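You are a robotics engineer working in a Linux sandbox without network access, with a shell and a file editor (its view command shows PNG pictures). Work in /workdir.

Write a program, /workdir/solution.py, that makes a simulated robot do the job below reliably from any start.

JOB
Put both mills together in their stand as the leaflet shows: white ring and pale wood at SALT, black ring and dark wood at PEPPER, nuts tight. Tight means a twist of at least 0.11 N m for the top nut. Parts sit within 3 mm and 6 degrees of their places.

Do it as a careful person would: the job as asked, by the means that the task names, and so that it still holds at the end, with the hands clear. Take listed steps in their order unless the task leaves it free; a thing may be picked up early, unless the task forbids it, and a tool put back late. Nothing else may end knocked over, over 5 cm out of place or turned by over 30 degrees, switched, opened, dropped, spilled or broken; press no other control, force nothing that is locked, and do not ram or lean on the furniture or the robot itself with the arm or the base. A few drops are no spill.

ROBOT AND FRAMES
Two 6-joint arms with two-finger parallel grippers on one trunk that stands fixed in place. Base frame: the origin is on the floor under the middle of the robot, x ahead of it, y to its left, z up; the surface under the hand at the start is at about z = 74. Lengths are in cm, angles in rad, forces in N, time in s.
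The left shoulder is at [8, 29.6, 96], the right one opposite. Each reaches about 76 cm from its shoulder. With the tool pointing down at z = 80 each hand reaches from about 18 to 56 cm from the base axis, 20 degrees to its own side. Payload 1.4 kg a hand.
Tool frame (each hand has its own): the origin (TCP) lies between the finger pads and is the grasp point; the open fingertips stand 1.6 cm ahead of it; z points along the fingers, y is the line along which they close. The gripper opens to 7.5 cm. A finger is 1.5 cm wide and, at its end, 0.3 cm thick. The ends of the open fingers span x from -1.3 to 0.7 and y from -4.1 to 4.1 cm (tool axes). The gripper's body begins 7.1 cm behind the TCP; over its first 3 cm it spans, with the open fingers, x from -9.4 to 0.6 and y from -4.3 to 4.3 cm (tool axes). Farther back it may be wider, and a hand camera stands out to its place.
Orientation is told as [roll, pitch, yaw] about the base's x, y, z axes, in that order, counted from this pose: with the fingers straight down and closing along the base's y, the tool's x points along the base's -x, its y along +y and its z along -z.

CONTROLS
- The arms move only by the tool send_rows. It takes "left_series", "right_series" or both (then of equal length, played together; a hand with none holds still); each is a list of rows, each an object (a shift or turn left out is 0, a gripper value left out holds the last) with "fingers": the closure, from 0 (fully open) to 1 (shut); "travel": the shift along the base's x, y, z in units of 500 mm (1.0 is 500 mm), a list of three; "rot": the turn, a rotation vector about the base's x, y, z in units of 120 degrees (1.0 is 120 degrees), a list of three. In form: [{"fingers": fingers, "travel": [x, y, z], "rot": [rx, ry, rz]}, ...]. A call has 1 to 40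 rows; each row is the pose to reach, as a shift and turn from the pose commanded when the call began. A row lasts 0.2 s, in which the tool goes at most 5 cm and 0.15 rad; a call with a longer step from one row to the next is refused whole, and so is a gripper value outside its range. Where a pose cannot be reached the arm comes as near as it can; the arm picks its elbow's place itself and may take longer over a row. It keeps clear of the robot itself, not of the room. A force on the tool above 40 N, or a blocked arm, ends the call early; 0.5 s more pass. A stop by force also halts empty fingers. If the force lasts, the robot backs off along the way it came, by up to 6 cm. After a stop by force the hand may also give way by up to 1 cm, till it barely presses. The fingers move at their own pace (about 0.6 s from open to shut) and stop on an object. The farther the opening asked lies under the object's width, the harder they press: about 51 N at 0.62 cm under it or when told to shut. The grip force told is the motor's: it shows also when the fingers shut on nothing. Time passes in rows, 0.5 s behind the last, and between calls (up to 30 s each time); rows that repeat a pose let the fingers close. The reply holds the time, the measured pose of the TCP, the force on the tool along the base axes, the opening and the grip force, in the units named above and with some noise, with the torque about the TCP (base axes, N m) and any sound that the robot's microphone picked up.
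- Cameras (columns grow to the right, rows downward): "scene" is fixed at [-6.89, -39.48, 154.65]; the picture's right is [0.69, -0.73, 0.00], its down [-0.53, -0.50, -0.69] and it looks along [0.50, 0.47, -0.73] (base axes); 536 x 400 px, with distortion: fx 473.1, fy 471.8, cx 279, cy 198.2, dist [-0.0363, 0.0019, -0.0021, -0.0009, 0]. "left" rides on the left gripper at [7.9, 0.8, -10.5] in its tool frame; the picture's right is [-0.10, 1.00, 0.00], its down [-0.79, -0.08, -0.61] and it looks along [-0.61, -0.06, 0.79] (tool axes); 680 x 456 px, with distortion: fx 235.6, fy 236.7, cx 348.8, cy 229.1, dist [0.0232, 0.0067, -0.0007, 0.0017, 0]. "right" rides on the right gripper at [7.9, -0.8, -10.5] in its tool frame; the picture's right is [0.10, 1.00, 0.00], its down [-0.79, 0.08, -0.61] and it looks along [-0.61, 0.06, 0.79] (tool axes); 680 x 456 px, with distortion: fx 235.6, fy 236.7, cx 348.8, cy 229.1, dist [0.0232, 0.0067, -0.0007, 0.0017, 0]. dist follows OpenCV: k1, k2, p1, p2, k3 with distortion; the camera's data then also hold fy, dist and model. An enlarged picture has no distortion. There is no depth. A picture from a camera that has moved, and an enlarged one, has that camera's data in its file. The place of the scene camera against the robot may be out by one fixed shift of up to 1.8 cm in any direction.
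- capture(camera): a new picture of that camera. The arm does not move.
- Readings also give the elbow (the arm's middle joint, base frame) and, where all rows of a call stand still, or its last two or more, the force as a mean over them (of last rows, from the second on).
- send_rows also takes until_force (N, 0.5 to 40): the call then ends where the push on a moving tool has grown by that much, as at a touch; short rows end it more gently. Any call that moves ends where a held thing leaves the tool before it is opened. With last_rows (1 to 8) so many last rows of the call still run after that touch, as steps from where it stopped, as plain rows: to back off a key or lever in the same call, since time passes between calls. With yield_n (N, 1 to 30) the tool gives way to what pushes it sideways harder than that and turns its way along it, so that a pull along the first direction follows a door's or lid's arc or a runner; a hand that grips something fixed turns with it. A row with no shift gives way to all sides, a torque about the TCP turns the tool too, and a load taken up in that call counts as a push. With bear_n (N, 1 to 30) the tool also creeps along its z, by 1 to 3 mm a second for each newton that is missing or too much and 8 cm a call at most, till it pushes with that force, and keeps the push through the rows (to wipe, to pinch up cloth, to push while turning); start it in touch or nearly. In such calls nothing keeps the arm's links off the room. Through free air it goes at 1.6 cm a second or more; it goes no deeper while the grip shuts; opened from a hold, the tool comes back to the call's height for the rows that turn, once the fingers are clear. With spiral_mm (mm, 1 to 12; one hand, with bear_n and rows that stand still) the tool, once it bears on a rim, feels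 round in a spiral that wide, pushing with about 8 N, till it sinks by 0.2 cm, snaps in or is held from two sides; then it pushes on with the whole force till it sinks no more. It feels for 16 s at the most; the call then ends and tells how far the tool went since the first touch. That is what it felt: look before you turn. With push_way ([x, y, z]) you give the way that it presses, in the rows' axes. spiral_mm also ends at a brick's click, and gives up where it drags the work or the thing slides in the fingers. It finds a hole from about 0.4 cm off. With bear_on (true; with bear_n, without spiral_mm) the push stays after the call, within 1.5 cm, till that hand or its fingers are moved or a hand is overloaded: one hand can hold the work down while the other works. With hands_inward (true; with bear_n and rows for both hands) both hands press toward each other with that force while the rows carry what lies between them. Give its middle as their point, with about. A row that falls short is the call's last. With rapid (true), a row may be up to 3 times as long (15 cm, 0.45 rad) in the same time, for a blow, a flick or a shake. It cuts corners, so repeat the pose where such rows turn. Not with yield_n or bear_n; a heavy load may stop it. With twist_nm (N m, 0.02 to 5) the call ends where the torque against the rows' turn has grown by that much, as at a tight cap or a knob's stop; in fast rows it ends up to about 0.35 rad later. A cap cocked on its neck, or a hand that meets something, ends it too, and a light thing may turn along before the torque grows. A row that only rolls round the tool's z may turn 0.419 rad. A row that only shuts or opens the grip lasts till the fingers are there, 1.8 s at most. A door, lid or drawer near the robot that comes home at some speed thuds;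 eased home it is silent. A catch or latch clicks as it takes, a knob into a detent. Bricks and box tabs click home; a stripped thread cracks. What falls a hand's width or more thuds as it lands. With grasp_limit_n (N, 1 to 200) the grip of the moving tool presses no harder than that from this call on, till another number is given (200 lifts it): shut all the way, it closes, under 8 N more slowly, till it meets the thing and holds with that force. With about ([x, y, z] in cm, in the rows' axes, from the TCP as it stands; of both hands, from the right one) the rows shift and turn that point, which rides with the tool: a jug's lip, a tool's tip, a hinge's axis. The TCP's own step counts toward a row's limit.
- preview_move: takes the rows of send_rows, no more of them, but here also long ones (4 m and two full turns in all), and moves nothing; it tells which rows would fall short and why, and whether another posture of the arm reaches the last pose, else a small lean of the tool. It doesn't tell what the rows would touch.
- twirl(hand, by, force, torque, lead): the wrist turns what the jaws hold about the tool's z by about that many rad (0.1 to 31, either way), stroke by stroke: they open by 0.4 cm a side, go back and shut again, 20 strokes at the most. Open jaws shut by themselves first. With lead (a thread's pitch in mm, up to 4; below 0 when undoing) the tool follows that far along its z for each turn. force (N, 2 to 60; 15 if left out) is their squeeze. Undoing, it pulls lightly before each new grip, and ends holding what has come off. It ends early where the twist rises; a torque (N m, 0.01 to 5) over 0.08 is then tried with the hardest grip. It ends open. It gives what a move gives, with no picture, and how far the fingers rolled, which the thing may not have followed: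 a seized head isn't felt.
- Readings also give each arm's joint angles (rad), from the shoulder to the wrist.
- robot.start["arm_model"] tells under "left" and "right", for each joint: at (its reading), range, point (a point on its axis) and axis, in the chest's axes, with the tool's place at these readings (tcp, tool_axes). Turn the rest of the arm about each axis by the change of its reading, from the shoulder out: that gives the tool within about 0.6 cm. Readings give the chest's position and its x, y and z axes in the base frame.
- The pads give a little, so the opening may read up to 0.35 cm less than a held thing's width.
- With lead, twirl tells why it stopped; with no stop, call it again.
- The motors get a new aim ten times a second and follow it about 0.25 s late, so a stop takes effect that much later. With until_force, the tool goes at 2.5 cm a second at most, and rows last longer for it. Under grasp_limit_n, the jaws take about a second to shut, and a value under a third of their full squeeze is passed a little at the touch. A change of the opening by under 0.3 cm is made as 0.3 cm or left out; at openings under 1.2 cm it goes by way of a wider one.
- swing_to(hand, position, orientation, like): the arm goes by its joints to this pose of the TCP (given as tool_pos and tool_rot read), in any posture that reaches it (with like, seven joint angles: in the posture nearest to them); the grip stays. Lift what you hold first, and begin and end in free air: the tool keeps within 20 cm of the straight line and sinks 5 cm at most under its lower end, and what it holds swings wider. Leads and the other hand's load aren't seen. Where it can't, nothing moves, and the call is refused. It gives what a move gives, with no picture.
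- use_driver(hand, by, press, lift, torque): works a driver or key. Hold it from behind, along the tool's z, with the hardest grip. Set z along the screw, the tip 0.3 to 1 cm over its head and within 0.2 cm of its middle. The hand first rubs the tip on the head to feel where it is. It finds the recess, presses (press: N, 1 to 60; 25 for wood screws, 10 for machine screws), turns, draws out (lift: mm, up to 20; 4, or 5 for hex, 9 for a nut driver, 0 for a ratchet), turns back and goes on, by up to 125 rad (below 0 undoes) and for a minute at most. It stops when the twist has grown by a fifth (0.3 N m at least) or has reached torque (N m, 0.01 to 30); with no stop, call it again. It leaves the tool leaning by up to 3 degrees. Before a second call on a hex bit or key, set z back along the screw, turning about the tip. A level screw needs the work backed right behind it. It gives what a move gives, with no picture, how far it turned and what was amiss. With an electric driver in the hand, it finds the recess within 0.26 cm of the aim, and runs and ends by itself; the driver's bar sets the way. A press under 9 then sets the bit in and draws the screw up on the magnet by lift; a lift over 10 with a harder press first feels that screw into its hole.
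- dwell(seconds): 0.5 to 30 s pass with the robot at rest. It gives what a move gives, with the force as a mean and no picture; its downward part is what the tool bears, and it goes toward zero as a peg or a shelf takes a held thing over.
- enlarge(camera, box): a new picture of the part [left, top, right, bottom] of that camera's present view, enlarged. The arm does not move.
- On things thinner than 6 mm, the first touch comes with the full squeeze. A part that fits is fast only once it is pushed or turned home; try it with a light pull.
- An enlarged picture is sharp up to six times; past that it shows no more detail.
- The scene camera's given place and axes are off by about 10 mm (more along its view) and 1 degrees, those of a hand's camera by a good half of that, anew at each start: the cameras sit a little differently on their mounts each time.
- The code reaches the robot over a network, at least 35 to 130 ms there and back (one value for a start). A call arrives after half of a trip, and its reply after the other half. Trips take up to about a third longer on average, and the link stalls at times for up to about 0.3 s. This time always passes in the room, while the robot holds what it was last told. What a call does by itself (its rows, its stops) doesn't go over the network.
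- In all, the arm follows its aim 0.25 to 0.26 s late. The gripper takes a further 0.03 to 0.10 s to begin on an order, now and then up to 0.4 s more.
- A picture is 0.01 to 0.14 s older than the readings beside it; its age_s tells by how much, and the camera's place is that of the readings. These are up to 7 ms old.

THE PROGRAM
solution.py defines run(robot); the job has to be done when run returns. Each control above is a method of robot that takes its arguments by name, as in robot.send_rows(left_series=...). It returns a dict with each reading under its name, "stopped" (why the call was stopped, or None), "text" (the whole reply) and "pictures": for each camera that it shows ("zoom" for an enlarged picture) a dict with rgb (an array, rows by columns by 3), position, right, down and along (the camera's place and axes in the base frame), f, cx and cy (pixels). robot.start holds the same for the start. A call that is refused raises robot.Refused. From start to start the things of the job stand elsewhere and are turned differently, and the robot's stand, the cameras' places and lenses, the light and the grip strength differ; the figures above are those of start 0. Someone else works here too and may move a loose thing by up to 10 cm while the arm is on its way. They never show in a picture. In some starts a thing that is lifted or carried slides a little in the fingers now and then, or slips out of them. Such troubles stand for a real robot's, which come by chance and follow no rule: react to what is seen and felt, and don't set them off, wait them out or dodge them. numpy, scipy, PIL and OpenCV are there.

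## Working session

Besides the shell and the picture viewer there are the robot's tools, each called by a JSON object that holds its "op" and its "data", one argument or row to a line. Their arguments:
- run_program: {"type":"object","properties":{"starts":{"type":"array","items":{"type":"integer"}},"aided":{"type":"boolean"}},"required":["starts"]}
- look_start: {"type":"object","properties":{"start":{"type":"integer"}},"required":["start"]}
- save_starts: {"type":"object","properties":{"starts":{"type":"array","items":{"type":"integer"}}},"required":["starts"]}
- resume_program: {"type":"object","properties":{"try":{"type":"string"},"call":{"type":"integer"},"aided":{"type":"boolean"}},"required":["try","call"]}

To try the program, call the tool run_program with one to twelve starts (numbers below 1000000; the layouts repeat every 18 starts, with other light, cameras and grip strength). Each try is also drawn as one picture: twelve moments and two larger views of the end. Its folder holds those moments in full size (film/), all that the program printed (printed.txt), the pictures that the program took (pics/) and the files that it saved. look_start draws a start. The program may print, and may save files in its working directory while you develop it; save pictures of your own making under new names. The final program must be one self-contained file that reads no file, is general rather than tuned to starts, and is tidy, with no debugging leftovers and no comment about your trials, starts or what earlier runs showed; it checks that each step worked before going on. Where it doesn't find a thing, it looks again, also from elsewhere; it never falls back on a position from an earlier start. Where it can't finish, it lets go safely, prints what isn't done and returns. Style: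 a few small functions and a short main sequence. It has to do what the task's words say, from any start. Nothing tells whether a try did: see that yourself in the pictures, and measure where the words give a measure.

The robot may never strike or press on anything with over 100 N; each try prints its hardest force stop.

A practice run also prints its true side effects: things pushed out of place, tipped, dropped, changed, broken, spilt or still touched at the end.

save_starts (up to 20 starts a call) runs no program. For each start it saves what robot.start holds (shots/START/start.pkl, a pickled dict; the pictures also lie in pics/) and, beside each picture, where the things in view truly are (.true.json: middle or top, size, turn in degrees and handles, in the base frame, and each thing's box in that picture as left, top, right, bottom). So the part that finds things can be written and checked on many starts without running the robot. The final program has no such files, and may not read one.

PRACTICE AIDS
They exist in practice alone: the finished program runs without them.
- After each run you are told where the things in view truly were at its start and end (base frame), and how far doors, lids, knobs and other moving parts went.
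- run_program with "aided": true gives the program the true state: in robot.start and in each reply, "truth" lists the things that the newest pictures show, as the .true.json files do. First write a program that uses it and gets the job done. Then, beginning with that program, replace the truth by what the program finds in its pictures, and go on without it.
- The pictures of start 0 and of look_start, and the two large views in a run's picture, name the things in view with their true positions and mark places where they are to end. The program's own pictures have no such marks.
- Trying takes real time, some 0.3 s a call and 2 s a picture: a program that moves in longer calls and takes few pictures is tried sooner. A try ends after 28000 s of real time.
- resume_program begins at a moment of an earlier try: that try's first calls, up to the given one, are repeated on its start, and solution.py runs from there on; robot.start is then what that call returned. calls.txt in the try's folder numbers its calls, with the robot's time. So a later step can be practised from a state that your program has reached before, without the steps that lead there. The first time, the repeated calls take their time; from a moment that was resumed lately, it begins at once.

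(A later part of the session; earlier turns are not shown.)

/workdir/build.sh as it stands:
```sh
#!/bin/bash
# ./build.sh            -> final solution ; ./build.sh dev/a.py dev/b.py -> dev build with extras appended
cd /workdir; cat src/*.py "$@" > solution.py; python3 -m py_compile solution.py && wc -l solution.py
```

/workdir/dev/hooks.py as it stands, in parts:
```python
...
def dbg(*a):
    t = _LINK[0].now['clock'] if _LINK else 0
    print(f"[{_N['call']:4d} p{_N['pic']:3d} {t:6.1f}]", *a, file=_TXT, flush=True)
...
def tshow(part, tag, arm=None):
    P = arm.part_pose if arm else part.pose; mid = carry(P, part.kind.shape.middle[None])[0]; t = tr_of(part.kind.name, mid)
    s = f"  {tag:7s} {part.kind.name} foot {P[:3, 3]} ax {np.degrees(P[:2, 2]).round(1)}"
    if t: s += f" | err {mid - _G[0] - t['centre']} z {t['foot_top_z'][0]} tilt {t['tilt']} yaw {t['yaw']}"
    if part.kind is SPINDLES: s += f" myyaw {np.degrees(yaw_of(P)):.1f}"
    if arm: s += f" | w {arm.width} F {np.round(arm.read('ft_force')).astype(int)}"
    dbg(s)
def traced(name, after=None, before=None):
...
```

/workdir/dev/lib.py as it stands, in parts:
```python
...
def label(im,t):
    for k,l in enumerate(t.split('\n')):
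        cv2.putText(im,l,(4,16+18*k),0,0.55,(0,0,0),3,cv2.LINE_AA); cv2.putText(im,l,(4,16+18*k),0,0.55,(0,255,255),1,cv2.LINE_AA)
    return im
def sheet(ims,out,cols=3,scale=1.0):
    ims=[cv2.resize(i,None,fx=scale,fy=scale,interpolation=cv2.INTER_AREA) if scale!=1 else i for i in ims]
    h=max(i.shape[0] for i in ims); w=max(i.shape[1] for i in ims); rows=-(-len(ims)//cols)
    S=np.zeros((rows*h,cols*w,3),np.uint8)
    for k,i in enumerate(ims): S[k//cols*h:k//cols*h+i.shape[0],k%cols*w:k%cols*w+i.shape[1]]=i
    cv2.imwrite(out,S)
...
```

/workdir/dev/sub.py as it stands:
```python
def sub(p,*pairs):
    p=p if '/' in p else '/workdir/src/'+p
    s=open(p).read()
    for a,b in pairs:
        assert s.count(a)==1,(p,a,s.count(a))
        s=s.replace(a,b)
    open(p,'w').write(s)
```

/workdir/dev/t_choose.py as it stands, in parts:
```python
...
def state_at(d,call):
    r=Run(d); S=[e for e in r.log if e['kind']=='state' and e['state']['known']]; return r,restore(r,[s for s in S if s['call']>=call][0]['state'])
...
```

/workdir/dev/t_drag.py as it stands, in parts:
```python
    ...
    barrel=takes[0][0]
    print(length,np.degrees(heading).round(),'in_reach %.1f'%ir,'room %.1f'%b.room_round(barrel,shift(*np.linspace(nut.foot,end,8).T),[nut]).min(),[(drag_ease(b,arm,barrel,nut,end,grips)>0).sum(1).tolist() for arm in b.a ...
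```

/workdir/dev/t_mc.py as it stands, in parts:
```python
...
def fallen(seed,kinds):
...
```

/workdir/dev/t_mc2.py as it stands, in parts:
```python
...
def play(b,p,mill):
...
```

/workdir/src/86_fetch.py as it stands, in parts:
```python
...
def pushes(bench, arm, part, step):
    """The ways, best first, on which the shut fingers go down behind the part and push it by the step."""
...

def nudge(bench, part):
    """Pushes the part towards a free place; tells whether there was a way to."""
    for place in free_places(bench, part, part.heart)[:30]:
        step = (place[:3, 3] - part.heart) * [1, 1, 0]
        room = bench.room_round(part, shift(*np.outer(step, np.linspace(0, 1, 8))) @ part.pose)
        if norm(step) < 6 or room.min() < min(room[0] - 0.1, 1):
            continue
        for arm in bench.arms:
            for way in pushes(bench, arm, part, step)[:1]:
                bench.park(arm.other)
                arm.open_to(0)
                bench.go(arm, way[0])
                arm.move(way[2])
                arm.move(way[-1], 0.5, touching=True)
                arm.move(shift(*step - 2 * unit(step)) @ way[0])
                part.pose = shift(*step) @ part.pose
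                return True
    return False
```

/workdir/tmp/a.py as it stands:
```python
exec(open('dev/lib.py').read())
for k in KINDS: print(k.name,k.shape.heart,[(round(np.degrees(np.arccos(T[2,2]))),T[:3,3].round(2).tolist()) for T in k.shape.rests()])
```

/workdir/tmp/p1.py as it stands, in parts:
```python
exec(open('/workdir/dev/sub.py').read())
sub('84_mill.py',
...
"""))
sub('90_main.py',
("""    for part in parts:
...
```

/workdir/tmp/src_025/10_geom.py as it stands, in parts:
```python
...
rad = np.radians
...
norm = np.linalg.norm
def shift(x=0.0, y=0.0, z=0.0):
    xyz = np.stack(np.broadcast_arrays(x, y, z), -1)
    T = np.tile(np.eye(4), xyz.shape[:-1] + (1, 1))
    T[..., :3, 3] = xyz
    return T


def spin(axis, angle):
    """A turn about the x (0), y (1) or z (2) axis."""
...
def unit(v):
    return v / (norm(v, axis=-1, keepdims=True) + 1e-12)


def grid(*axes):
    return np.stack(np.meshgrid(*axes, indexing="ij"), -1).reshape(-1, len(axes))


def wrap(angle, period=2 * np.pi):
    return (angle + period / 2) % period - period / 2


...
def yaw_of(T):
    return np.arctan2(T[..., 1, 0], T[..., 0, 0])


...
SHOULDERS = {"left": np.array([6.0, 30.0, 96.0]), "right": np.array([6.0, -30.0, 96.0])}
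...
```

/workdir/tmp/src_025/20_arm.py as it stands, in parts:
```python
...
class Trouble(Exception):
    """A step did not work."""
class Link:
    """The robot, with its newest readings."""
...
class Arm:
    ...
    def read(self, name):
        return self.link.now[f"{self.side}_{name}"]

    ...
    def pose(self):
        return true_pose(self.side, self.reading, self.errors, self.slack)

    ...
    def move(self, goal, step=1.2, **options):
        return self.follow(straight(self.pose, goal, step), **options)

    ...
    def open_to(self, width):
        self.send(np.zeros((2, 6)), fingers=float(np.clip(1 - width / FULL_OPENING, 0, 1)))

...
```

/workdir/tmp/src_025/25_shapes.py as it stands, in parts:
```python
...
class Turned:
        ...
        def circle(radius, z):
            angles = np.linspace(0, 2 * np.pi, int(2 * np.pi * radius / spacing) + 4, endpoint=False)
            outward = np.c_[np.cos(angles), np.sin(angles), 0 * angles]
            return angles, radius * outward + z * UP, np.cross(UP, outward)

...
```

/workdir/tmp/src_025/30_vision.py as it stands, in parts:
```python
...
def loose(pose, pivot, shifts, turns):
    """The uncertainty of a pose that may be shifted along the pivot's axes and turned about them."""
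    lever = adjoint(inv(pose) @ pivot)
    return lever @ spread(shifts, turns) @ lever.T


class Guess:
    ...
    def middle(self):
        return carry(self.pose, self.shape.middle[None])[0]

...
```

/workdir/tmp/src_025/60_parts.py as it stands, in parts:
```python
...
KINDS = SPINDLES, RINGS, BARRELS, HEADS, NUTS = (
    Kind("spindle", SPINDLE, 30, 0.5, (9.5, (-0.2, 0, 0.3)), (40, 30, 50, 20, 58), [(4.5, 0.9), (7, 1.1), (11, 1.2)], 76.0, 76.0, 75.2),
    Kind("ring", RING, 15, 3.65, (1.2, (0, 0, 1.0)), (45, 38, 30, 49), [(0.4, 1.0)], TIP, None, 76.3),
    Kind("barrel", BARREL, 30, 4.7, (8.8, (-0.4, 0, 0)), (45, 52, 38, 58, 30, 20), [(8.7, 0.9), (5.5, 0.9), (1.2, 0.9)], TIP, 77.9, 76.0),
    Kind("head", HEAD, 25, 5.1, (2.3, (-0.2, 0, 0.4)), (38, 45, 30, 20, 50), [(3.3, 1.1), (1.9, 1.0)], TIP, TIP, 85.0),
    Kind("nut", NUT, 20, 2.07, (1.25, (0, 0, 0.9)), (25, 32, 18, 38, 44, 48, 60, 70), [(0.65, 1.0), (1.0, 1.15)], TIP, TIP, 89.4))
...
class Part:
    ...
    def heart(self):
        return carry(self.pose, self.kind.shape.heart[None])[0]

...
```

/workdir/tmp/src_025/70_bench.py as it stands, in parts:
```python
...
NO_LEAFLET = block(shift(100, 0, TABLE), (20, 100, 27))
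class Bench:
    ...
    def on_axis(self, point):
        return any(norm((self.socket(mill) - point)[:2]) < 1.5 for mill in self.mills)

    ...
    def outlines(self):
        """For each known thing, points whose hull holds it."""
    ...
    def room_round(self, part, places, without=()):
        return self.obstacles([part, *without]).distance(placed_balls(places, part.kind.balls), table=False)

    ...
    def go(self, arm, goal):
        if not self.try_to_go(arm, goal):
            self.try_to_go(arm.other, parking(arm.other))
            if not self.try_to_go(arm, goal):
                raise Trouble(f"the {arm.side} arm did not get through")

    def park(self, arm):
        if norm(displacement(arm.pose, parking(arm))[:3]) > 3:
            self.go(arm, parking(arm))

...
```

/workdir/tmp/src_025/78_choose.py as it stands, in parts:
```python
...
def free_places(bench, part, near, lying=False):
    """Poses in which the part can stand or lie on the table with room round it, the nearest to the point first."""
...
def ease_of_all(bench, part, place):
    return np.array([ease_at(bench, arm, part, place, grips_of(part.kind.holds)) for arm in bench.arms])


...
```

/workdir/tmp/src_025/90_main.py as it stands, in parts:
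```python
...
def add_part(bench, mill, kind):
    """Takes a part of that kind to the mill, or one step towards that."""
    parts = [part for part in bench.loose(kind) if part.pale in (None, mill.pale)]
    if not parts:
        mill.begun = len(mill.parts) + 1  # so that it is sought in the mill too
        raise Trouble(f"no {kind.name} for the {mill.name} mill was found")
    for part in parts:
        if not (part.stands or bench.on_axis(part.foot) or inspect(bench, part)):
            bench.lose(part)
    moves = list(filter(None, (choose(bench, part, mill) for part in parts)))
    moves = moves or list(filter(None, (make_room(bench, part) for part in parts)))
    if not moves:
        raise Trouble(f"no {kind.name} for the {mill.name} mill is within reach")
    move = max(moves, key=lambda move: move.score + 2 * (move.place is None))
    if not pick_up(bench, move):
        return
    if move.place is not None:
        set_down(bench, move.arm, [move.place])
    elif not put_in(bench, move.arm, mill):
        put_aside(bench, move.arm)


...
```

```bash
cd /workdir && cat > tmp/p2.py <<'EOF'
exec(open('/workdir/dev/sub.py').read())
sub('86_fetch.py',
("""    \"\"\"Pushes the part towards a free place; tells whether there was a way to.\"\"\"
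    for place in free_places(bench, part, part.heart)[:30]:
        step = (place[:3, 3] - part.heart) * [1, 1, 0]
        room = bench.room_round(part, shift(*np.outer(step, np.linspace(0, 1, 8))) @ part.pose)
        if norm(step) < 6 or room.min() < min(room[0] - 0.1, 1):
            continue
""","""    \"\"\"Pushes the part towards a place where a hand can take it; tells whether there was a way to.\"\"\"
    for length, heading in grid([7, 11, 15], rad(np.arange(0, 360, 15))):
        step = length * np.array([np.cos(heading), np.sin(heading), 0])
        places = shift(*np.outer(step, np.linspace(0, 1, 8))) @ part.pose
        room = bench.room_round(part, places)
        if room.min() < min(room[0] - 0.3, 1) or ease_of_all(bench, part, places[-2]).max() < 2.5:
            continue
"""),
("""                part.pose = shift(*step) @ part.pose
""","""                part.pose = places[-2]
"""),
("""np.linspace(0, 1, 8))) @ part.pose
        room = bench.room_round(part, places)""","""np.linspace(0, 1, 8))) @ part.pose
        room = bench.room_round(part, places)"""))
EOF
python3 tmp/p2.py; cat > tmp/r.py <<'EOF'
import sys
seeds=sys.argv[1:]; sys.argv=sys.argv[:1]; __name__='x'
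exec(open('/workdir/dev/t_mc2.py').read())
for seed in map(int,seeds):
    d,b,p,mill=fallen(seed,[BARRELS] if seed>=1000 else KINDS); t0=time.time(); reach=min(norm(p.middle[:2]-s[:2]) for s in SHOULDERS.values())
    head=f"{seed} {d[9:]} {p.kind.name} {p.middle[:2].round(0)} ax{p.pose[:3,2].round(1)} reach {reach:.0f} room {b.room_round(p,p.pose):.1f}"
    print(head,*play(b,p,mill),f'{time.time()-t0:.0f}s',flush=True)
EOF
(OMP_NUM_THREADS=1 timeout 550 python3 tmp/r.py 9 22 26 39 49 50 > tmp/mc_a.txt 2>&1 &) ; OMP_NUM_THREADS=1 timeout 550 python3 tmp/r.py 1001 1042 1086 1093 1112 1135 1142 > tmp/mc_b.txt 2>&1; sleep 60; cut -c1-230 tmp/mc_a.txt tmp/mc_b.txt
```

```text
9 16 nut [68.  4.] ax[ 1.  -0.3  0. ] reach 67 room 1.3 PUSH l[-2.  6.] tilt56 tip[ 0.67 -2.49  0.11] l1.2/135(3.9) l1.3/60(4.2) ok 44s
22 4 ring [66.  4.] ax[ 0.9 -0.3  0. ] reach 65 room 1.1 STUCK 18s
26 6 barrel [ 72. -13.] ax[-0.3 -1.  -0. ] reach 68 room 3.5 PUSH r[-2.  6.] tilt51 tip[ 2.19 -8.16 -0.05] r8.7/45f(3.2) l8.8/52(5.4) ok 23s
39 9 barrel [60.  2.] ax[-0.4  0.9 -0. ] reach 61 room 0.1 ROOM r3.3/60(3.5) PUSH l[6. 0.] tilt56 tip[-2.57  0.    1.09] l8.7/52f(3.6) l8.8/45(5.6) ok 83s
49 1 ring [58. 14.] ax[ 0.7 -0.8  0. ] reach 55 room 0.5 PUSH l[6. 0.] tilt34 tip[-4.04  0.    0.02] l1.2/135(2.5) r1.2/49(4.8) ok 26s
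50 4 head [72.  1.] ax[0.9 0.4 0. ] reach 72 room 6.5 STUCK 8s

62 16 head [37. 37.] ax[-0.7 -0.4 -0.6] reach 32 room 17.2 takes
63 16 barrel [ 39. -20.] ax[-0.9 -0.4 -0. ] reach 34 room 7.8 takes
64 17 nut [66. -7.] ax[0.8 0.6 0. ] reach 64 room 4.0 STUCK 30s
65 12 spindle [ 52. -34.] ax[-0.4  0.9 -0.1] reach 47 room 0.1 takes
66 9 nut [50. 27.] ax[-0.8 -0.5  0. ] reach 44 room 3.0 takes
67 4 barrel [49.  1.] ax[0. 0. 1.] reach 52 room -0.1 takes
68 16 barrel [ 59. -12.] ax[ 0.  0. -1.] reach 56 room -0.8 takes
69 1 barrel [ 68. -23.] ax[ 0.2 -1.  -0. ] reach 63 room 5.2 PUSH r[-6. -2.] tilt44 tip[4.86 1.4  0.84] r8.7/76(3.2) l8.8/45(5.5) ok 25s
70 2 ring [47. -7.] ax[0.1 1.  0. ] reach 47 room 2.7 takes
71 9 ring [43.  8.] ax[-0.9  0.5  0. ] reach 43 room 0.2 takes
73 4 barrel [42. 14.] ax[ 0.7  0.7 -0. ] reach 39 room 3.9 takes
74 12 nut [44. 10.] ax[ 0.8  0.  -0.6] reach 43 room 7.4 takes
75 2 ring [38. -1.] ax[0. 0. 1.] reach 43 room -0.3 takes
76 17 nut [44. -2.] ax[-0. -0. -1.] reach 47 room -0.7 STUCK 82s
77 1 head [55. 25.] ax[ 0.8 -0.6  0. ] reach 50 room 7.5 takes
78 22 barrel [60. 32.] ax[-0.2  1.  -0. ] reach 54 room 2.9 takes
80 6 head [ 55. -17.] ax[0. 0. 1.] reach 50 room 0.1 takes
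81 1 barrel [61. 31.] ax[0. 0. 1.] reach 55 room 4.1 takes
82 22 nut [62. 18.] ax[ 0. -0. -1.] reach 58 room 0.2 PUSH l[-5.  6.] tilt32 tip[ 2.1  -2.22 -0.12] l0.6/128f(3.9) l1.3/60(4.3) ok 31s
83 22 ring [48. 33.] ax[0. 0. 1.] reach 42 room 13.7 takes
84 2 head [37. -1.] ax[-0. -0. -1.] reach 42 room -0.3 takes
85 22 spindle [46. 34.] ax[-0.   1.  -0.1] reach 40 room 1.6 takes
86 9 head [64. -2.] ax[0.5 0.2 0.8] reach 64 room 4.6 takes
87 2 barrel [33. 36.] ax[-0.8 -0.6 -0. ] reach 27 room 10.1 takes
88 17 ring [49.  3.] ax[ 0.  0. -1.] reach 51 room 3.4 takes
89 6 barrel [52. 43.] ax[ 0. -0. -1.] reach 48 room 7.9 takes
90 2 ring [35. -5.] ax[ 0.2 -1.   0. ] reach 38 room 4.3 takes
91 22 ring [ 47. -10.] ax[-0.  0. -1.] reach 45 room 3.4 takes
92 16 head [36. 47.] ax[1.  0.2 0. ] reach 34 room 15.8 takes
94 1 ring [59. 17.] ax[-0. -0. -1.] reach 54 room 3.7 takes
95 16 barrel [29. 13.] ax[-0.7 -0.7 -0. ] reach 28 room 6.4 takes
96 4 head [48. 54.] ax[0.8 0.6 0. ] reach 48 room 28.2 takes
97 11 head [46.  9.] ax[1.  0.2 0. ] reach 45 room 0.5 takes
99 9 barrel [35. 22.] ax[-0.4  0.9 -0. ] reach 30 room 6.1 takes
100 4 nut [ 45. -16.] ax[ 0.7 -0.7  0. ] reach 41 room 9.1 takes
101 13 nut [ 43. -44.] ax[ 1.  -0.2  0. ] reach 39 room 8.5 takes
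102 16 spindle [ 47. -38.] ax[ 1.  -0.  -0.1] reach 42 room 4.5 takes
103 17 ring [ 50. -25.] ax[-0.4  0.9  0. ] reach 44 room 0.9 takes
104 22 nut [ 53. -24.] ax[ 0.4 -0.9  0. ] reach 47 room 17.6 takes
105 13 head [51. -2.] ax[ 1.  -0.1  0. ] reach 53 room 7.6 takes
106 17 nut [44.  6.] ax[-0.7  0.8  0. ] reach 46 room 7.1 takes
107 11 head [33. 28.] ax[-1.   0.2  0. ] reach 27 room 12.5 takes
108 1 nut [61. 42.] ax[-1.  -0.2  0. ] reach 57 room 17.2 takes
109 17 barrel [49. 34.] ax[ 0.  0. -1.] reach 43 room 21.6 takes
110 2 nut [61. 29.] ax[ 0.7  0.4 -0.6] reach 55 room 14.0 takes
111 16 spindle [ 40. -39.] ax[0. 0. 1.] reach 36 room 5.8 takes
112 12 spindle [ 47. -23.] ax[ 0.9 -0.5 -0.1] reach 42 room -0.8 takes
113 13 spindle [ 31. -25.] ax[-0.9 -0.3 -0.1] reach 26 room -0.0 takes
114 11 head [56. 26.] ax[-1.   0.1  0. ] reach 50 room -0.9 takes
115 2 head [35. -9.] ax[-0.3 -0.9  0. ] reach 35 room 7.0 takes
116 12 spindle [ 50. -18.] ax[ 0.3  0.9 -0.1] reach 45 room -0.8 takes
117 11 nut [ 55. -18.] ax[0. 0. 1.] reach 51 room 17.0 takes
119 16 nut [57. 27.] ax[-0.6 -0.6 -0.6] reach 51 room 11.4 takes
121 13 head [ 48. -41.] ax[-0.6  0.   0.8] reach 43 room 1.6 takes
122 6 nut [ 43. -14.] ax[ 0.6 -0.8  0. ] reach 40 room 9.0 takes
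123 1 head [57. 33.] ax[1.  0.2 0. ] reach 51 room 0.2 takes
124 6 head [52. 13.] ax[ 0.3  0.8 -0.6] reach 49 room 1.3 takes
125 16 nut [ 37. -36.] ax[ 0.7 -0.7  0. ] reach 31 room 19.0 takes
126 13 spindle [ 37. -31.] ax[0. 0. 1.] reach 31 room 5.4 takes
127 17 spindle [47. 28.] ax[0. 0. 1.] reach 41 room 5.9 takes
128 22 head [65. 40.] ax[1.  0.2 0. ] reach 60 room 16.8 takes
129 17 ring [ 30. -10.] ax[-0.6 -0.8  0. ] reach 31 room 6.0 takes
130 22 barrel [67. 43.] ax[ 1.   0.1 -0. ] reach 62 room 9.2 takes
131 16 head [ 69. -19.] ax[ 1. -0.  0.] reach 64 room 0.6 takes
132 6 spindle [25. 11.] ax[ 0.1  1.  -0.1] reach 27 room 1.5 takes
133 17 nut [54. 12.] ax[ 0.9 -0.5  0. ] reach 51 room 12.8 takes
134 4 nut [ 51. -12.] ax[ 0.5 -0.9  0. ] reach 49 room 5.0 takes
135 16 barrel [ 65. -30.] ax[ 0.6 -0.8 -0. ] reach 59 room 4.3 takes
1001 6 barrel [ 74. -36.] ax[ 0.2  1.  -0. ] reach 68 room 5.6 ROOM r2.3/38(5.6) PUSH r[-7.  7.] tilt57 tip[ 4.59 -4.59  1.75] r1.2/105(2.8) r8.8/58(4.1) ok 55s
1042 4 barrel [75. 21.] ax[-0.6 -0.8 -0. ] reach 69 room 5.6 PUSH l[-4.  4.] tilt52 tip[ 2.79 -2.79  1.84] l1.2/52f(2.7) l8.8/52(5.2) ok 41s
1086 22 barrel [66.  4.] ax[ 0.2 -1.  -0. ] reach 65 room 0.1 STUCK 5s
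1093 6 barrel [ 80. -22.] ax[ 1.  -0.2 -0. ] reach 75 room 1.7 STUCK 13s
1112 12 barrel [63.  7.] ax[-0.4 -0.9 -0. ] reach 61 room 1.8 PUSH l[6. 0.] tilt47 tip[-3.74  0.   -0.07] r8.7/35f(2.8) r8.8/45(5.6) ok 26s
1135 6 barrel [74. -8.] ax[ 0.2 -1.  -0. ] reach 71 room 2.5 STUCK 4s
1142 12 barrel [71. 14.] ax[ 0.2  1.  -0. ] reach 67 room 6.0 PUSH l[-5.  3.] tilt53 tip[ 3.05 -1.76  1.82] l1.2/76f(2.5) l8.8/52(5.1) ok 49s
```

```bash
cd /workdir && cat > tmp/r2.py <<'EOF'
import sys
seeds=sys.argv[1:]; sys.argv=sys.argv[:1]; __name__='x'
exec(open('/workdir/dev/t_mc2.py').read())
def top(b,p,t):
    S=7; im=np.full((70*S,70*S,3),255,np.uint8); c=p.heart[:2]
    px=lambda P:np.int32(np.c_[35*S-(np.atleast_2d(P)[:,1]-c[1])*S,25*S-(np.atleast_2d(P)[:,0]-c[0])*S])
    for k,pts in enumerate(b.outlines()):
        pts=pts[pts[:,2]<77] if k==1 and b.leaflet is not NO_LEAFLET else pts
        cv2.polylines(im,[cv2.convexHull(px(pts))],True,(0,0,0),1)
    cv2.circle(im,tuple(px(c)[0]),4,(0,0,255),-1)
    for s in SHOULDERS.values(): cv2.line(im,tuple(px(s)[0]),tuple(px(c)[0]),(255,180,0),1)
    return label(im,t)
ims=[]
for seed in map(int,seeds):
    d,b,p,mill=fallen(seed,[BARRELS] if seed>=1000 else KINDS)
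    n=[0,0,0]
    for length, heading in grid([7, 11, 15], rad(np.arange(0, 360, 30))):
        step = length * np.array([np.cos(heading), np.sin(heading), 0]); places = shift(*np.outer(step, np.linspace(0, 1, 8))) @ p.pose
        room = b.room_round(p, places)
        if room.min() < min(room[0] - 0.3, 1): continue
        n[0]+=1; e=ease_of_all(b,p,places[-2]).max()>2.5; n[1]+=e; n[2]+=any(len(pushes(b,arm,p,step)) for arm in b.arms)
    ims.append(top(b,p,f"{seed} {p.kind.name} mills {[len(m.parts) for m in b.mills]}\nfree/easy/push {n}"))
sheet(ims,'tmp/a.png',3)
EOF
OMP_NUM_THREADS=1 timeout 550 python3 tmp/r2.py 22 64 76 1086 50 1135
```

```text
(no output)
```

View /workdir/tmp/a.png

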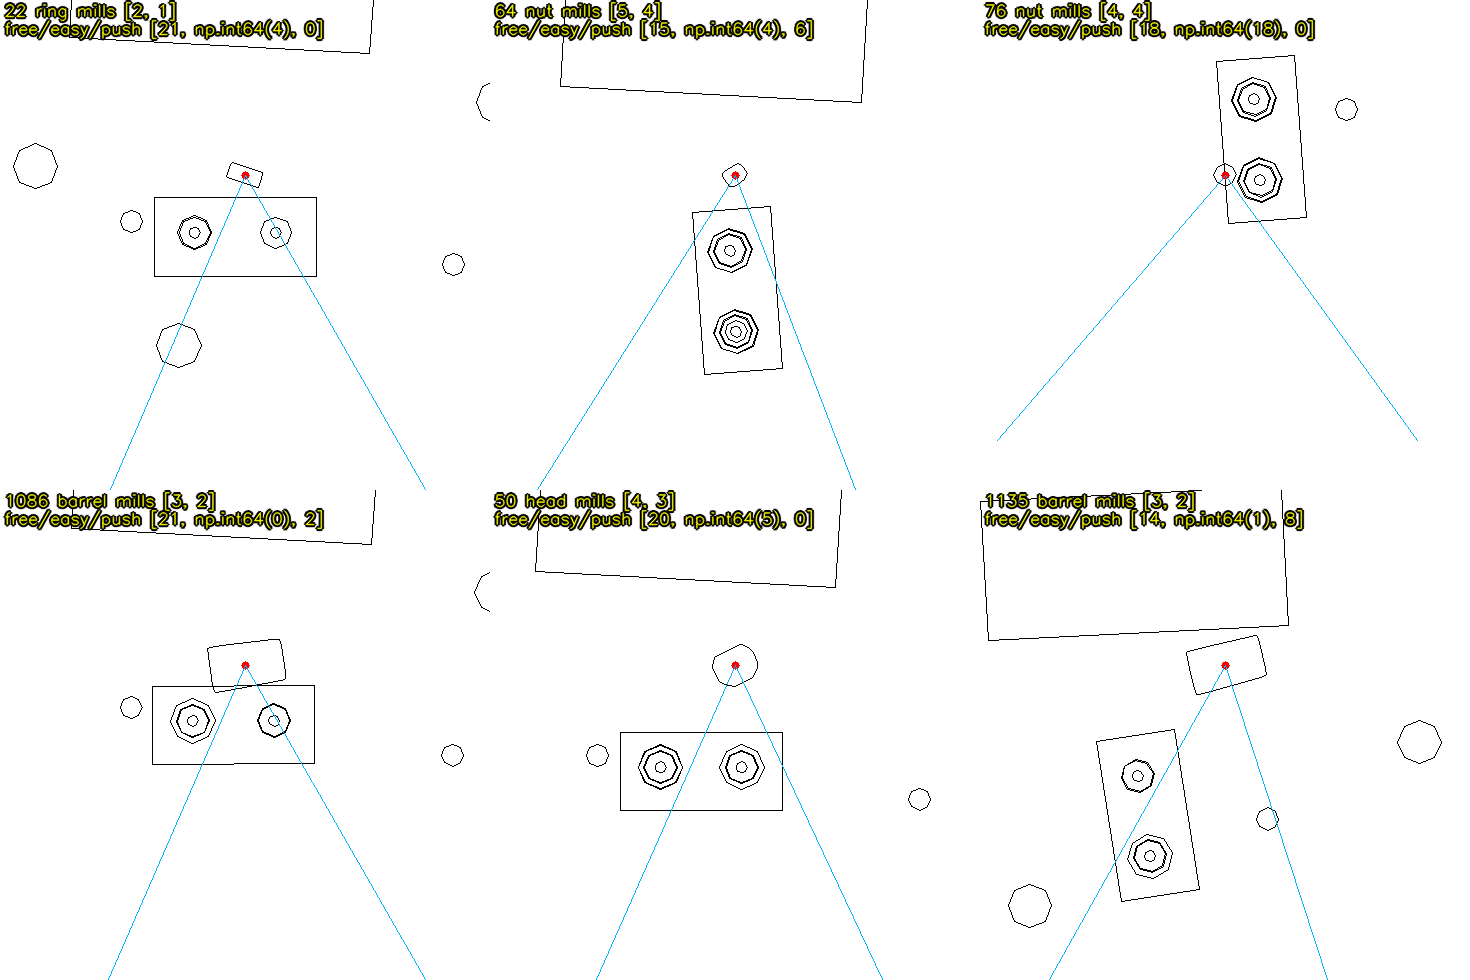

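```bash
cd /workdir && python3 - <<'EOF'
s=open('src/86_fetch.py').read()
i=s.index('def nudge(')
s=s[:i]+'''def nudge(bench, part):
    """Pushes the part towards a place where a hand can take it; tells whether there was a way to."""
    steps = []
    for length, heading in grid([7, 11, 15], rad(np.arange(0, 360, 15))):
        step = length * np.array([np.cos(heading), np.sin(heading), 0])
        places = shift(*np.outer(step, np.linspace(0, 1, 8))) @ part.pose
        room = bench.room_round(part, places)
        if room.min() > min(room[0] - 0.3, 1):
            steps.append((ease_of_all(bench, part, places[-2]).max() - 0.08 * length, step, places[-2]))
    for score, step, place in sorted(steps, key=lambda entry: -entry[0]):
        for arm in bench.arms if score > 0 else ():
            for way in pushes(bench, arm, part, step)[:1]:
                bench.park(arm.other)
                arm.open_to(0)
                bench.go(arm, way[0])
                arm.move(way[2])
                arm.move(way[-1], 0.5, touching=True)
                arm.move(shift(*step - 2 * unit(step)) @ way[0])
                part.pose = place
                return True
    return False
'''
open('src/86_fetch.py','w').write(s)
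EOF
cat > tmp/p3.py <<'EOF'
exec(open('/workdir/dev/sub.py').read())
sub('90_main.py',
("""    if not moves:
        raise Trouble(f"no {kind.name} for the {mill.name} mill is within reach")
""","""    if not moves:
        pushed = any(nudge(bench, part) for part in parts if not bench.on_axis(part.foot))
        raise Trouble(f"the {kind.name} for the {mill.name} mill " + ("had to be pushed" if pushed else "is out of reach"))
"""))
EOF
python3 tmp/p3.py
cat > dev/resume.py <<'EOF'

# ======================= dev: begins anew in the middle of an earlier try (BEGUN = parts in each mill)
_Link = Link.__init__
def link_init(self, robot):
    class R: start = dict(robot.start)
    pics = {}
    for s in SHOULDERS:
        r = robot.capture(camera=s); R.start.update(r); pics.update(r['pictures']); _N['pic'] += 1
    R.start['pictures'] = pics
    _Link(self, R); self.robot = robot
Link.__init__ = link_init
_cal2 = calibrate
def calibrate(bench):
    _cal2(bench)
    for mill, n in zip(bench.mills, BEGUN): mill.begun = n
_next2 = next_step
def next_step(b):
    return STOP(b) or _next2(b)
MAX_TROUBLE[0] = 6
EOF
cat >> dev/hooks.py <<'EOF'
traced('nudge', lambda r, n, b, part: dbg('NUDGE', r, part.kind.name, '->', part.heart), lambda b, part: tshow(part, 'NUDGE?'))
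EOF
awk '$2>780 && $2<960' runs/025_start101/calls.txt | tr '\n' ';' | cut -c1-1800; cat src/40_calib.py | sed -n 1,40p
```

```text
428 782.2 s send_rows;429 782.3 s enlarge;430 782.4 s enlarge;431 785.0 s send_rows;432 785.1 s enlarge;433 785.2 s enlarge;434 786.8 s send_rows;435 790.8 s send_rows;436 790.9 s enlarge;437 791.0 s enlarge;438 793.0 s send_rows;439 793.1 s enlarge;440 793.2 s enlarge;441 795.8 s send_rows;442 795.9 s enlarge;443 796.0 s enlarge;444 798.2 s send_rows;445 798.3 s enlarge;446 798.4 s enlarge;447 801.2 s send_rows;448 801.3 s enlarge;449 801.4 s enlarge;450 804.0 s send_rows;451 804.1 s enlarge;452 804.2 s enlarge;453 806.8 s send_rows;454 811.5 s send_rows;455 811.6 s enlarge;456 816.2 s send_rows;457 824.4 s send_rows;458 824.4 s enlarge;459 832.6 s send_rows;460 838.3 s send_rows;461 838.4 s enlarge;462 844.1 s send_rows;463 850.0 s send_rows;464 850.1 s enlarge;465 859.4 s send_rows;466 865.3 s send_rows;467 865.4 s enlarge;468 871.2 s send_rows;469 877.4 s send_rows;470 877.4 s enlarge;471 884.1 s send_rows;472 890.1 s send_rows;473 890.1 s enlarge;474 896.0 s send_rows;475 901.7 s send_rows;476 901.8 s enlarge;477 904.4 s send_rows;478 909.0 s send_rows;479 913.0 s send_rows;480 913.0 s enlarge;481 913.1 s enlarge;482 915.1 s send_rows;483 915.2 s enlarge;484 915.3 s enlarge;485 917.9 s send_rows;486 918.0 s enlarge;487 918.1 s enlarge;488 920.5 s send_rows;489 920.6 s enlarge;490 920.7 s enlarge;491 923.5 s send_rows;492 923.6 s enlarge;493 923.7 s enlarge;494 926.3 s send_rows;495 926.4 s enlarge;496 926.5 s enlarge;497 928.1 s send_rows;498 932.1 s send_rows;499 932.2 s enlarge;500 932.3 s enlarge;501 934.3 s send_rows;502 934.4 s enlarge;503 934.5 s enlarge;504 937.1 s send_rows;505 937.1 s enlarge;506 937.2 s enlarge;507 939.5 s send_rows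;508 939.5 s enlarge;509 939.6 s enlarge;510 942.5 s send_rows;511 942.5 s enlarge;512 942.7 s enlarge;513 945.3 s send_rows;


# ---------------------------------------------------------------- calibration

def measure_mount(arm):
    """Finds how the camera sits on the hand from its pictures of the fingers, and the table's colour in it."""
    arm.table_tint = np.median(tints(arm.enlarge(np.array([0.5, 0.25]), 0.4).rgb), axis=(0, 1))
    turn = adjoint(shift(*arm.mount[:3, 3]))
    cov = turn @ spread([0.55] * 3, [0.009] * 3) @ turn.T
    for width in (2.6, 6.0, 4.0):
        arm.open_to(width)
        view = arm.look(carry(arm.pose, np.array([[-0.3, 0, 0.6]]))[0], 0.67 * (width + 3.5))
        fit = Fit(view, Fingers(arm.width), arm.pose, cov)
        if fit.quality > 0.6:
            arm.mount = inv(fit.pose) @ view.pose
            cov = fit.cov + spread([0.02] * 3, [0.001] * 3)


def fit_stand(view, pose, cov):
    """Fits the stand both ways round; returns the better fit, and by how much the given way is the better one."""
    rough = Fit(view, STAND_OUTLINE, pose, cov, view.fingers).pose
    fits = [Fit(view, shape, rough, spread([0.2] * 3, [0.015] * 3), view.fingers) for shape in (STAND, STAND_TURNED)]
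    return max(fits, key=lambda fit: fit.quality), fits[0].quality - fits[1].quality


class Calibration:
    """Works out the errors of both arms' readings, and where the stand is, from pictures of the stand. It also
    collects the table's colours beside it, and votes on whether the stand is the right way round."""
    NOISE = spread([0.03] * 3, [0.0008] * 3)

    def __init__(self, arms, stand):
        self.arms, self.sights, self.votes, self.tints = arms, [], 0.0, {side: [] for side in SHOULDERS}
        self.mean = np.r_[stand[:2, 3], yaw_of(stand), ERROR_MEAN, ERROR_MEAN]
        self.deviation = np.r_[3.0, 3.0, 0.1, ERROR_SPREAD, ERROR_SPREAD]
        self.x, self.cov = self.mean.copy(), spread(self.deviation)

    def errors(self, x, side):
        return x[3:].reshape(2, -1)[int(side == "right")]

    def stand(self, x=None):
```

```bash
cd /workdir && cat > tmp/plan.py <<'EOF'

BEGUN = (2, 2)
def STOP(b):
    if b.stand is not None and abs(wrap(yaw_of(b.stand) - rad(-101))) > 1.5: b.stand = b.stand @ spin(2, np.pi); dbg('flipped')
    return BARRELS in b.mills[0].parts
EOF
./build.sh dev/hooks.py tmp/plan.py dev/resume.py
```

```text
2309 solution.py
```

{"op": "resume_program", "data": {
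  "try": "025_start101",
  "call": 468,
  "aided": true
}}

```text
start 101: the program ran to its end; ended at 1531 s after 284 calls; force stops 0; side effects: none; picture: runs/026_start101/film.png
truly, at the start (base frame, cm): mill stand middle [56.4, 13.1, 75.0], turned -101.0 degrees; mill spindle middle [68.3, 9.2, 81.6], turned 96.0 degrees; grinding ring middle [47.7, -13.9, 74.8], turned -54.0 degrees; mill barrel middle [39.1, 13.3, 78.9], turned -99.0 degrees; mill head middle [55.6, -11.9, 76.2], turned 144.0 degrees; mill spindle middle [67.8, -7.5, 81.6], turned -45.0 degrees; grinding ring middle [57.6, 29.7, 74.8], turned -57.0 degrees; mill barrel middle [43.1, -25.1, 78.9], turned 25.0 degrees; mill head middle [35.9, 41.4, 76.2], turned 93.0 degrees; top nut middle [79.7, 32.4, 74.9], turned 170.0 degrees; top nut middle [56.5, -21.8, 74.9], turned -117.0 degrees
truly, at the end (base frame, cm): mill stand middle [56.5, 13.1, 75.0], turned -101.0 degrees; mill spindle middle [58.1, 18.7, 82.8], turned 79.0 degrees; grinding ring middle [58.2, 18.7, 77.1], turned -23.0 degrees; mill barrel middle [58.3, 18.7, 80.9], turned 87.0 degrees; mill head middle [55.6, -11.9, 76.2], turned 144.0 degrees; mill spindle middle [55.9, 7.3, 82.8], turned -12.0 degrees; grinding ring middle [55.9, 7.2, 77.1], turned -54.0 degrees; mill barrel middle [43.2, -25.0, 78.9], turned 25.0 degrees; mill head middle [35.9, 41.4, 76.2], turned 93.0 degrees; top nut middle [73.3, 38.4, 74.9], turned -178.0 degrees; top nut middle [56.5, -21.8, 74.9], turned -117.0 degrees
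Looking again: the barrel for the salt mill had to be pushed.
The salt mill lacks: head, nut, tightening.
The pepper mill lacks: barrel, head, nut, tightening.
```

```bash
cd /workdir; grep -v "^.\{20\} *\(m \|cal \|watch\|b \)" runs/026_start101/log.txt | cut -c1-230 | head -60
```

```text
[   7 p  6  876.3] mount left [-0.46  0.01  0.73] [0.93 0.81 0.85] tint [1.07 2.43 6.43]
[  14 p 10  880.9] mount right [ 0.43 -0.63 -0.24] [0.66 0.82 0.76] tint [-3.76  2.35  6.32]
[  79 p 44 1026.2] CAL stand [55.8  13.29 76.  ] -100.5 salt [-5.8  0.6  0. ] truth ([56.4, 13.1, 75.0], -101.0)
[ 123 p 70 1088.8]   sits True ring foot [57.45 18.88 76.3 ] ax [0. 0.] | err [-0.16 -0.11  0.  ] z 76.3 tilt 0 yaw -23.0
[ 123 p 70 1088.8] STOCK salt 2 -> 2
[ 129 p 72 1115.8]   sits True ring foot [55.34  7.48 76.3 ] ax [0. 0.] | err [-0.06  0.09  0.  ] z 76.3 tilt 0 yaw -53.0
[ 129 p 72 1115.8] STOCK pepper 2 -> 2
[ 135 p 74 1149.4]   INSPECT True barrel foot [59.85 10.49 78.9 ] ax [ 38.6 -39.2] | err [ 0.35  0.35 -0.17] z 73.3 tilt 106 yaw 103.0
[ 135 p 74 1149.4] SURVEY [('sp', 57.4, 18.9), ('riP', 57.4, 18.9), ('sp', 55.3, 7.5), ('riD', 55.3, 7.5), ('heD', 35.1, 41.7), ('heP', 55.0, -11.9), ('nu', 55.9, -21.7), ('baD', 42.8, -25.0), ('nu', 72.1, 38.6), ('baP', 59.9, 10.
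[ 141 p 76 1174.6]   INSPECT True barrel foot [59.62 10.52 78.97] ax [ 38.  -39.8] | err [ 0.07  0.33 -0.1 ] z 73.3 tilt 106 yaw 103.0
[ 141 p 76 1174.6] MAKE_ROOM barrel False
[ 141 p 76 1174.6]   NUDGE?  barrel foot [59.62 10.52 78.97] ax [ 38.  -39.8] | err [ 0.07  0.33 -0.1 ] z 73.3 tilt 106 yaw 103.0
[ 147 p 76 1219.1] NUDGE True barrel -> [70.85 12.02 77.68]
[ 147 p 76 1219.1] TROUBLE the barrel for the salt mill had to be pushed @ ['add_part']
[ 193 p102 1285.4]   sits True ring foot [57.45 18.88 76.3 ] ax [0. 0.] | err [-0.16 -0.11  0.  ] z 76.3 tilt 0 yaw -23.0
[ 193 p102 1285.4] STOCK salt 2 -> 2
[ 199 p104 1312.8]   sits True ring foot [55.34  7.48 76.3 ] ax [0. 0.] | err [0.04 0.09 0.  ] z 76.3 tilt 0 yaw -54.0
[ 199 p104 1312.8] STOCK pepper 2 -> 2
[ 205 p106 1341.1]   INSPECT True barrel foot [68.75 18.79 76.75] ax [ 25.5 -51.3] | err [0.12 0.02 0.  ] z 72.7 tilt 92 yaw 25.0
[ 205 p106 1341.1] SURVEY [('heD', 35.2, 41.7), ('heP', 55.0, -11.8), ('nu', 56.0, -22.0), ('baD', 42.7, -25.0), ('nu', 72.3, 38.7), ('sp', 57.4, 18.9), ('riP', 57.4, 18.9), ('sp', 55.3, 7.5), ('riD', 55.3, 7.5), ('baP', 68.7, 18.
[ 211 p108 1371.1]   INSPECT True barrel foot [68.41 19.   76.75] ax [ 25.5 -51.3] | err [-0.21  0.22  0.  ] z 72.7 tilt 92 yaw 25.0
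[ 211 p108 1371.1] PICK barrel left [68.41 19.   76.75] angle 145.0 score 2.6 to [32.   16.62 76.75]
[ 219 p111 1418.1]   locate 0.94 barrel foot [68.64 18.87 76.62] ax [ 24.4 -51.8] | err [-0.07  0.05 -0.14] z 72.7 tilt 92 yaw 25.0
[ 223 p112 1423.5]   grip    barrel foot [68.46 18.99 78.74] ax [ 24.7 -51.7] | err [ 0.26 -0.02  0.12] z 74.6 tilt 92 yaw 23.0 | w 4.56 F [11  0 -4]
[ 228 p112 1434.9]    lower 4 above 0.14 off [ 0.23 -0.12]
[ 231 p112 1438.4]   set down
[ 236 p114 1458.0]   INSPECT True barrel foot [32.73 16.24 76.75] ax [ -1.4 -57.3] | err [-0.09 -0.24  0.  ] z 73.0 tilt 92 yaw -2.0
[ 236 p114 1458.0] PICK barrel left [32.73 16.24 76.75] angle 58.0 score 5.2 to None
[ 244 p117 1476.0]   locate 0.94 barrel foot [32.52 16.5  76.78] ax [ -1.7 -57.2] | err [-0.33  0.01  0.05] z 73.0 tilt 92 yaw -2.0
[ 248 p118 1480.6]   grip    barrel foot [32.93 16.2  78.22] ax [ -3.5 -57.1] | err [-0.27 -0.07  0.22] z 74.7 tilt 88 yaw -3.0 | w 4.83 F [ 0  0 -3]
[ 248 p118 1480.6] PUT barrel salt [57.45 18.88 76.  ]
[ 251 p119 1493.2]   grip    barrel foot [56.88 18.85 91.61] ax [ 1.9 -0.5] | err [0.04 0.12 0.01] z 91.5 tilt 2 yaw 87.0 | w 4.83 F [-3  1 -1]
[ 263 p119 1507.1]    lower 7 above -0.11 off [-0.27  0.2 ]
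[ 268 p121 1509.4]    gate [57.5  19.03 77.94] from socket [0.06 0.15]
[ 272 p121 1513.4]   in      barrel foot [57.29 19.03 77.19] ax [ 0.5 -0.2] | err [-0.07  0.12 -0.11] z 77.2 tilt 0 yaw 87.0 | w 4.83 F [-1  0  0]
[ 273 p121 1514.8]    lower 1 above -0.11 off [ 0.03 -0.07]
[ 278 p123 1518.4]   sits True barrel foot [57.5  19.03 76.  ] ax [0. 0.] | err [-0.2   0.15  0.  ] z 76.0 tilt 0 yaw 87.0
[ 278 p123 1518.4]   put_in True
[ 282 p123 1531.3] END real 1201
```

View /workdir/runs/026_start101/film.png

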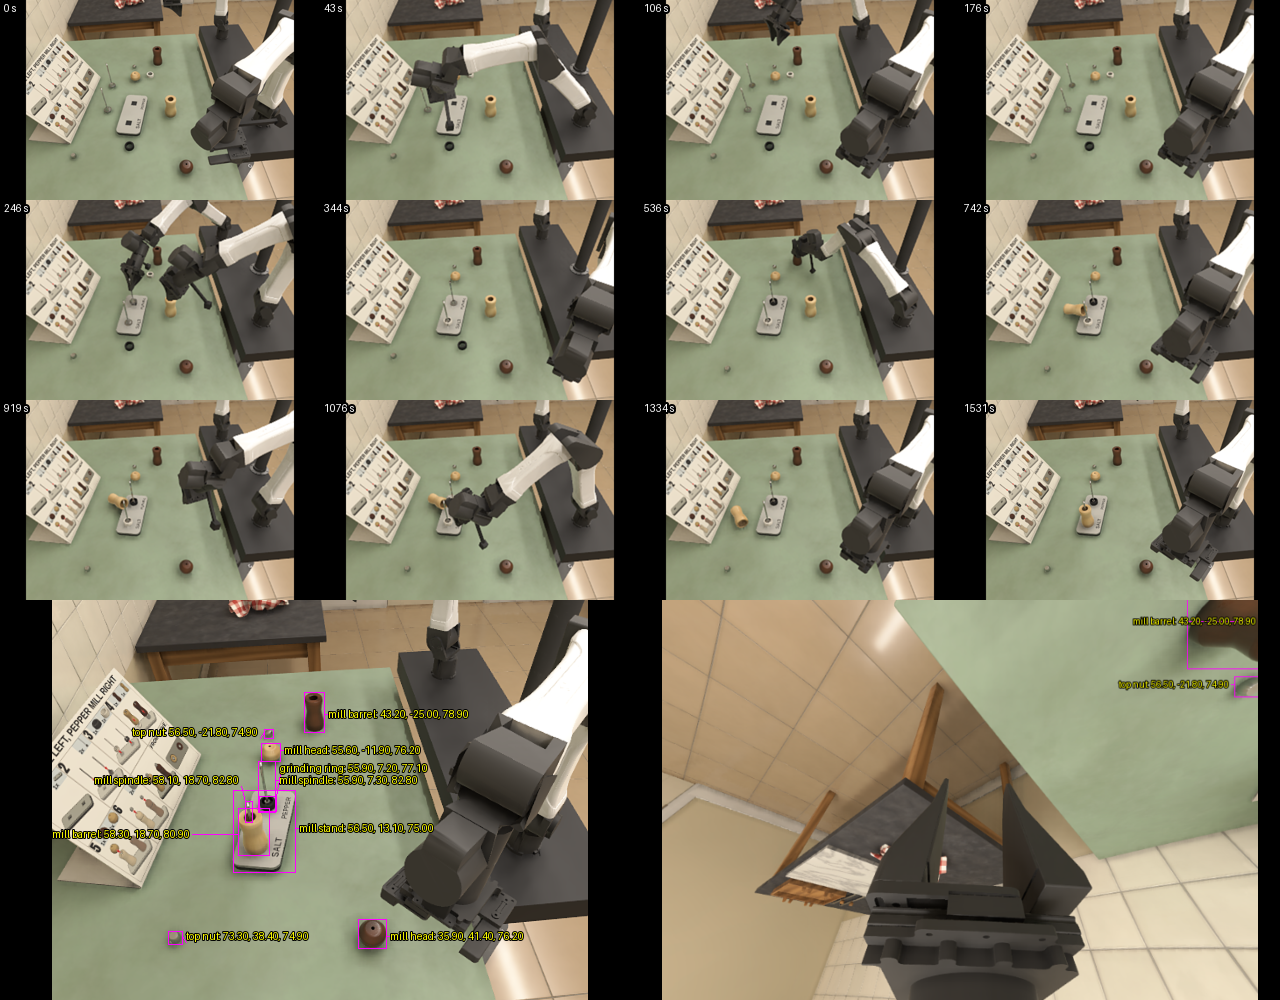

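```bash
cd /workdir && cat > tmp/r3.py <<'EOF'
import sys
A=sys.argv[1:]; sys.argv=sys.argv[:1]; __name__='x'
exec(open('/workdir/dev/t_mc2.py').read())
for a in A:
    d,call,kind,m=a.split(':'); r,b=state_at(d.replace('/','_start'),int(call)); kind=[k for k in KINDS if k.name==kind][0]; mill=b.mills[int(m)]
    for p in b.loose(kind):
        if p.pale in (None,mill.pale) and not p.stands:
            t0=time.time(); print(a,p.heart,p.pose[:3,2],'room %.1f'%b.room_round(p,p.pose),*play(b,p,mill),f'{time.time()-t0:.0f}s')
EOF
grep -n "TROUBLE" runs/024_start75/log.txt runs/022_start55/log.txt | cut -c1-150; OMP_NUM_THREADS=1 timeout 500 python3 tmp/r3.py 024/75:400:barrel:0 022/55:300:spindle:1
```

```text
runs/024_start75/log.txt:86:[ 194 p 84  285.1] TROUBLE the ring is not properly in the hand @ ['add_part', 'pick_up', 'check_grip']
runs/024_start75/log.txt:88:[ 195 p 84  286.9] TROUBLE the left arm was stopped (stopped in row 1 (left hand): the held thing left the tool; the comma
runs/024_start75/log.txt:140:[ 314 p129  475.5] TROUBLE the left arm was stopped (stopped in row 6 (left hand): the held thing left the tool; the comm
runs/024_start75/log.txt:169:[ 392 p163  651.4] TROUBLE no barrel for the salt mill is within reach @ ['add_part']
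runs/024_start75/log.txt:196:[ 462 p197  820.7] TROUBLE no barrel for the salt mill is within reach @ ['add_part']
runs/024_start75/log.txt:223:[ 532 p231  990.4] TROUBLE no barrel for the salt mill is within reach @ ['add_part']
runs/024_start75/log.txt:250:[ 603 p265 1161.0] TROUBLE no barrel for the salt mill is within reach @ ['add_part']
runs/024_start75/log.txt:277:[ 673 p299 1329.7] TROUBLE no barrel for the salt mill is within reach @ ['add_part']
runs/024_start75/log.txt:304:[ 743 p333 1499.2] TROUBLE no barrel for the salt mill is within reach @ ['add_part']
runs/022_start55/log.txt:36:[ 110 p 58  175.9] TROUBLE dropped on purpose @ ['add_part', 'put_in', 'put_in', 'go', 'try_to_go', 'travel', 'follow', 'd
runs/022_start55/log.txt:38:[ 112 p 58  179.6] TROUBLE the left arm was stopped (stopped in row 6 (left hand): the held thing left the tool; the comma
runs/022_start55/log.txt:88:[ 229 p104  365.9] TROUBLE the nut is not where it was @ ['add_part', 'pick_up']
runs/022_start55/log.txt:112:[ 300 p137  492.1] TROUBLE no spindle for the pepper mill is within reach @ ['add_part']
runs/022_start55/log.txt:125:[ 351 p165  583.0] TROUBLE no spindle for the pepper mill is within reach @ ['add_part']
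runs/022_start55/log.txt:138:[ 402 p193  677.4] TROUBLE no spindle for the pepper mill is within reach @ ['add_part']
runs/022_start55/log.txt:151:[ 453 p221  773.7] TROUBLE no spindle for the pepper mill is within reach @ ['add_part']
runs/022_start55/log.txt:168:[ 510 p251  901.1] TROUBLE no spindle for the pepper mill is within reach @ ['add_part']
runs/022_start55/log.txt:181:[ 561 p279  998.5] TROUBLE no spindle for the pepper mill is within reach @ ['add_part']
024/75:400:barrel:0 [77.57 24.27 76.44] [-0.16 -0.99 -0.03] room -0.2 STUCK 1s
022/55:300:spindle:1 [63.3  10.07 75.52] [ 0.09 -0.98 -0.16] room -0.2 PUSH l[-3. 12.] tilt45 tip[ 1.99 -7.41 -0.92] l4.5/105(3.4) r4.5/52f(4.5) l9.5/40(5.4) ok 40s
```

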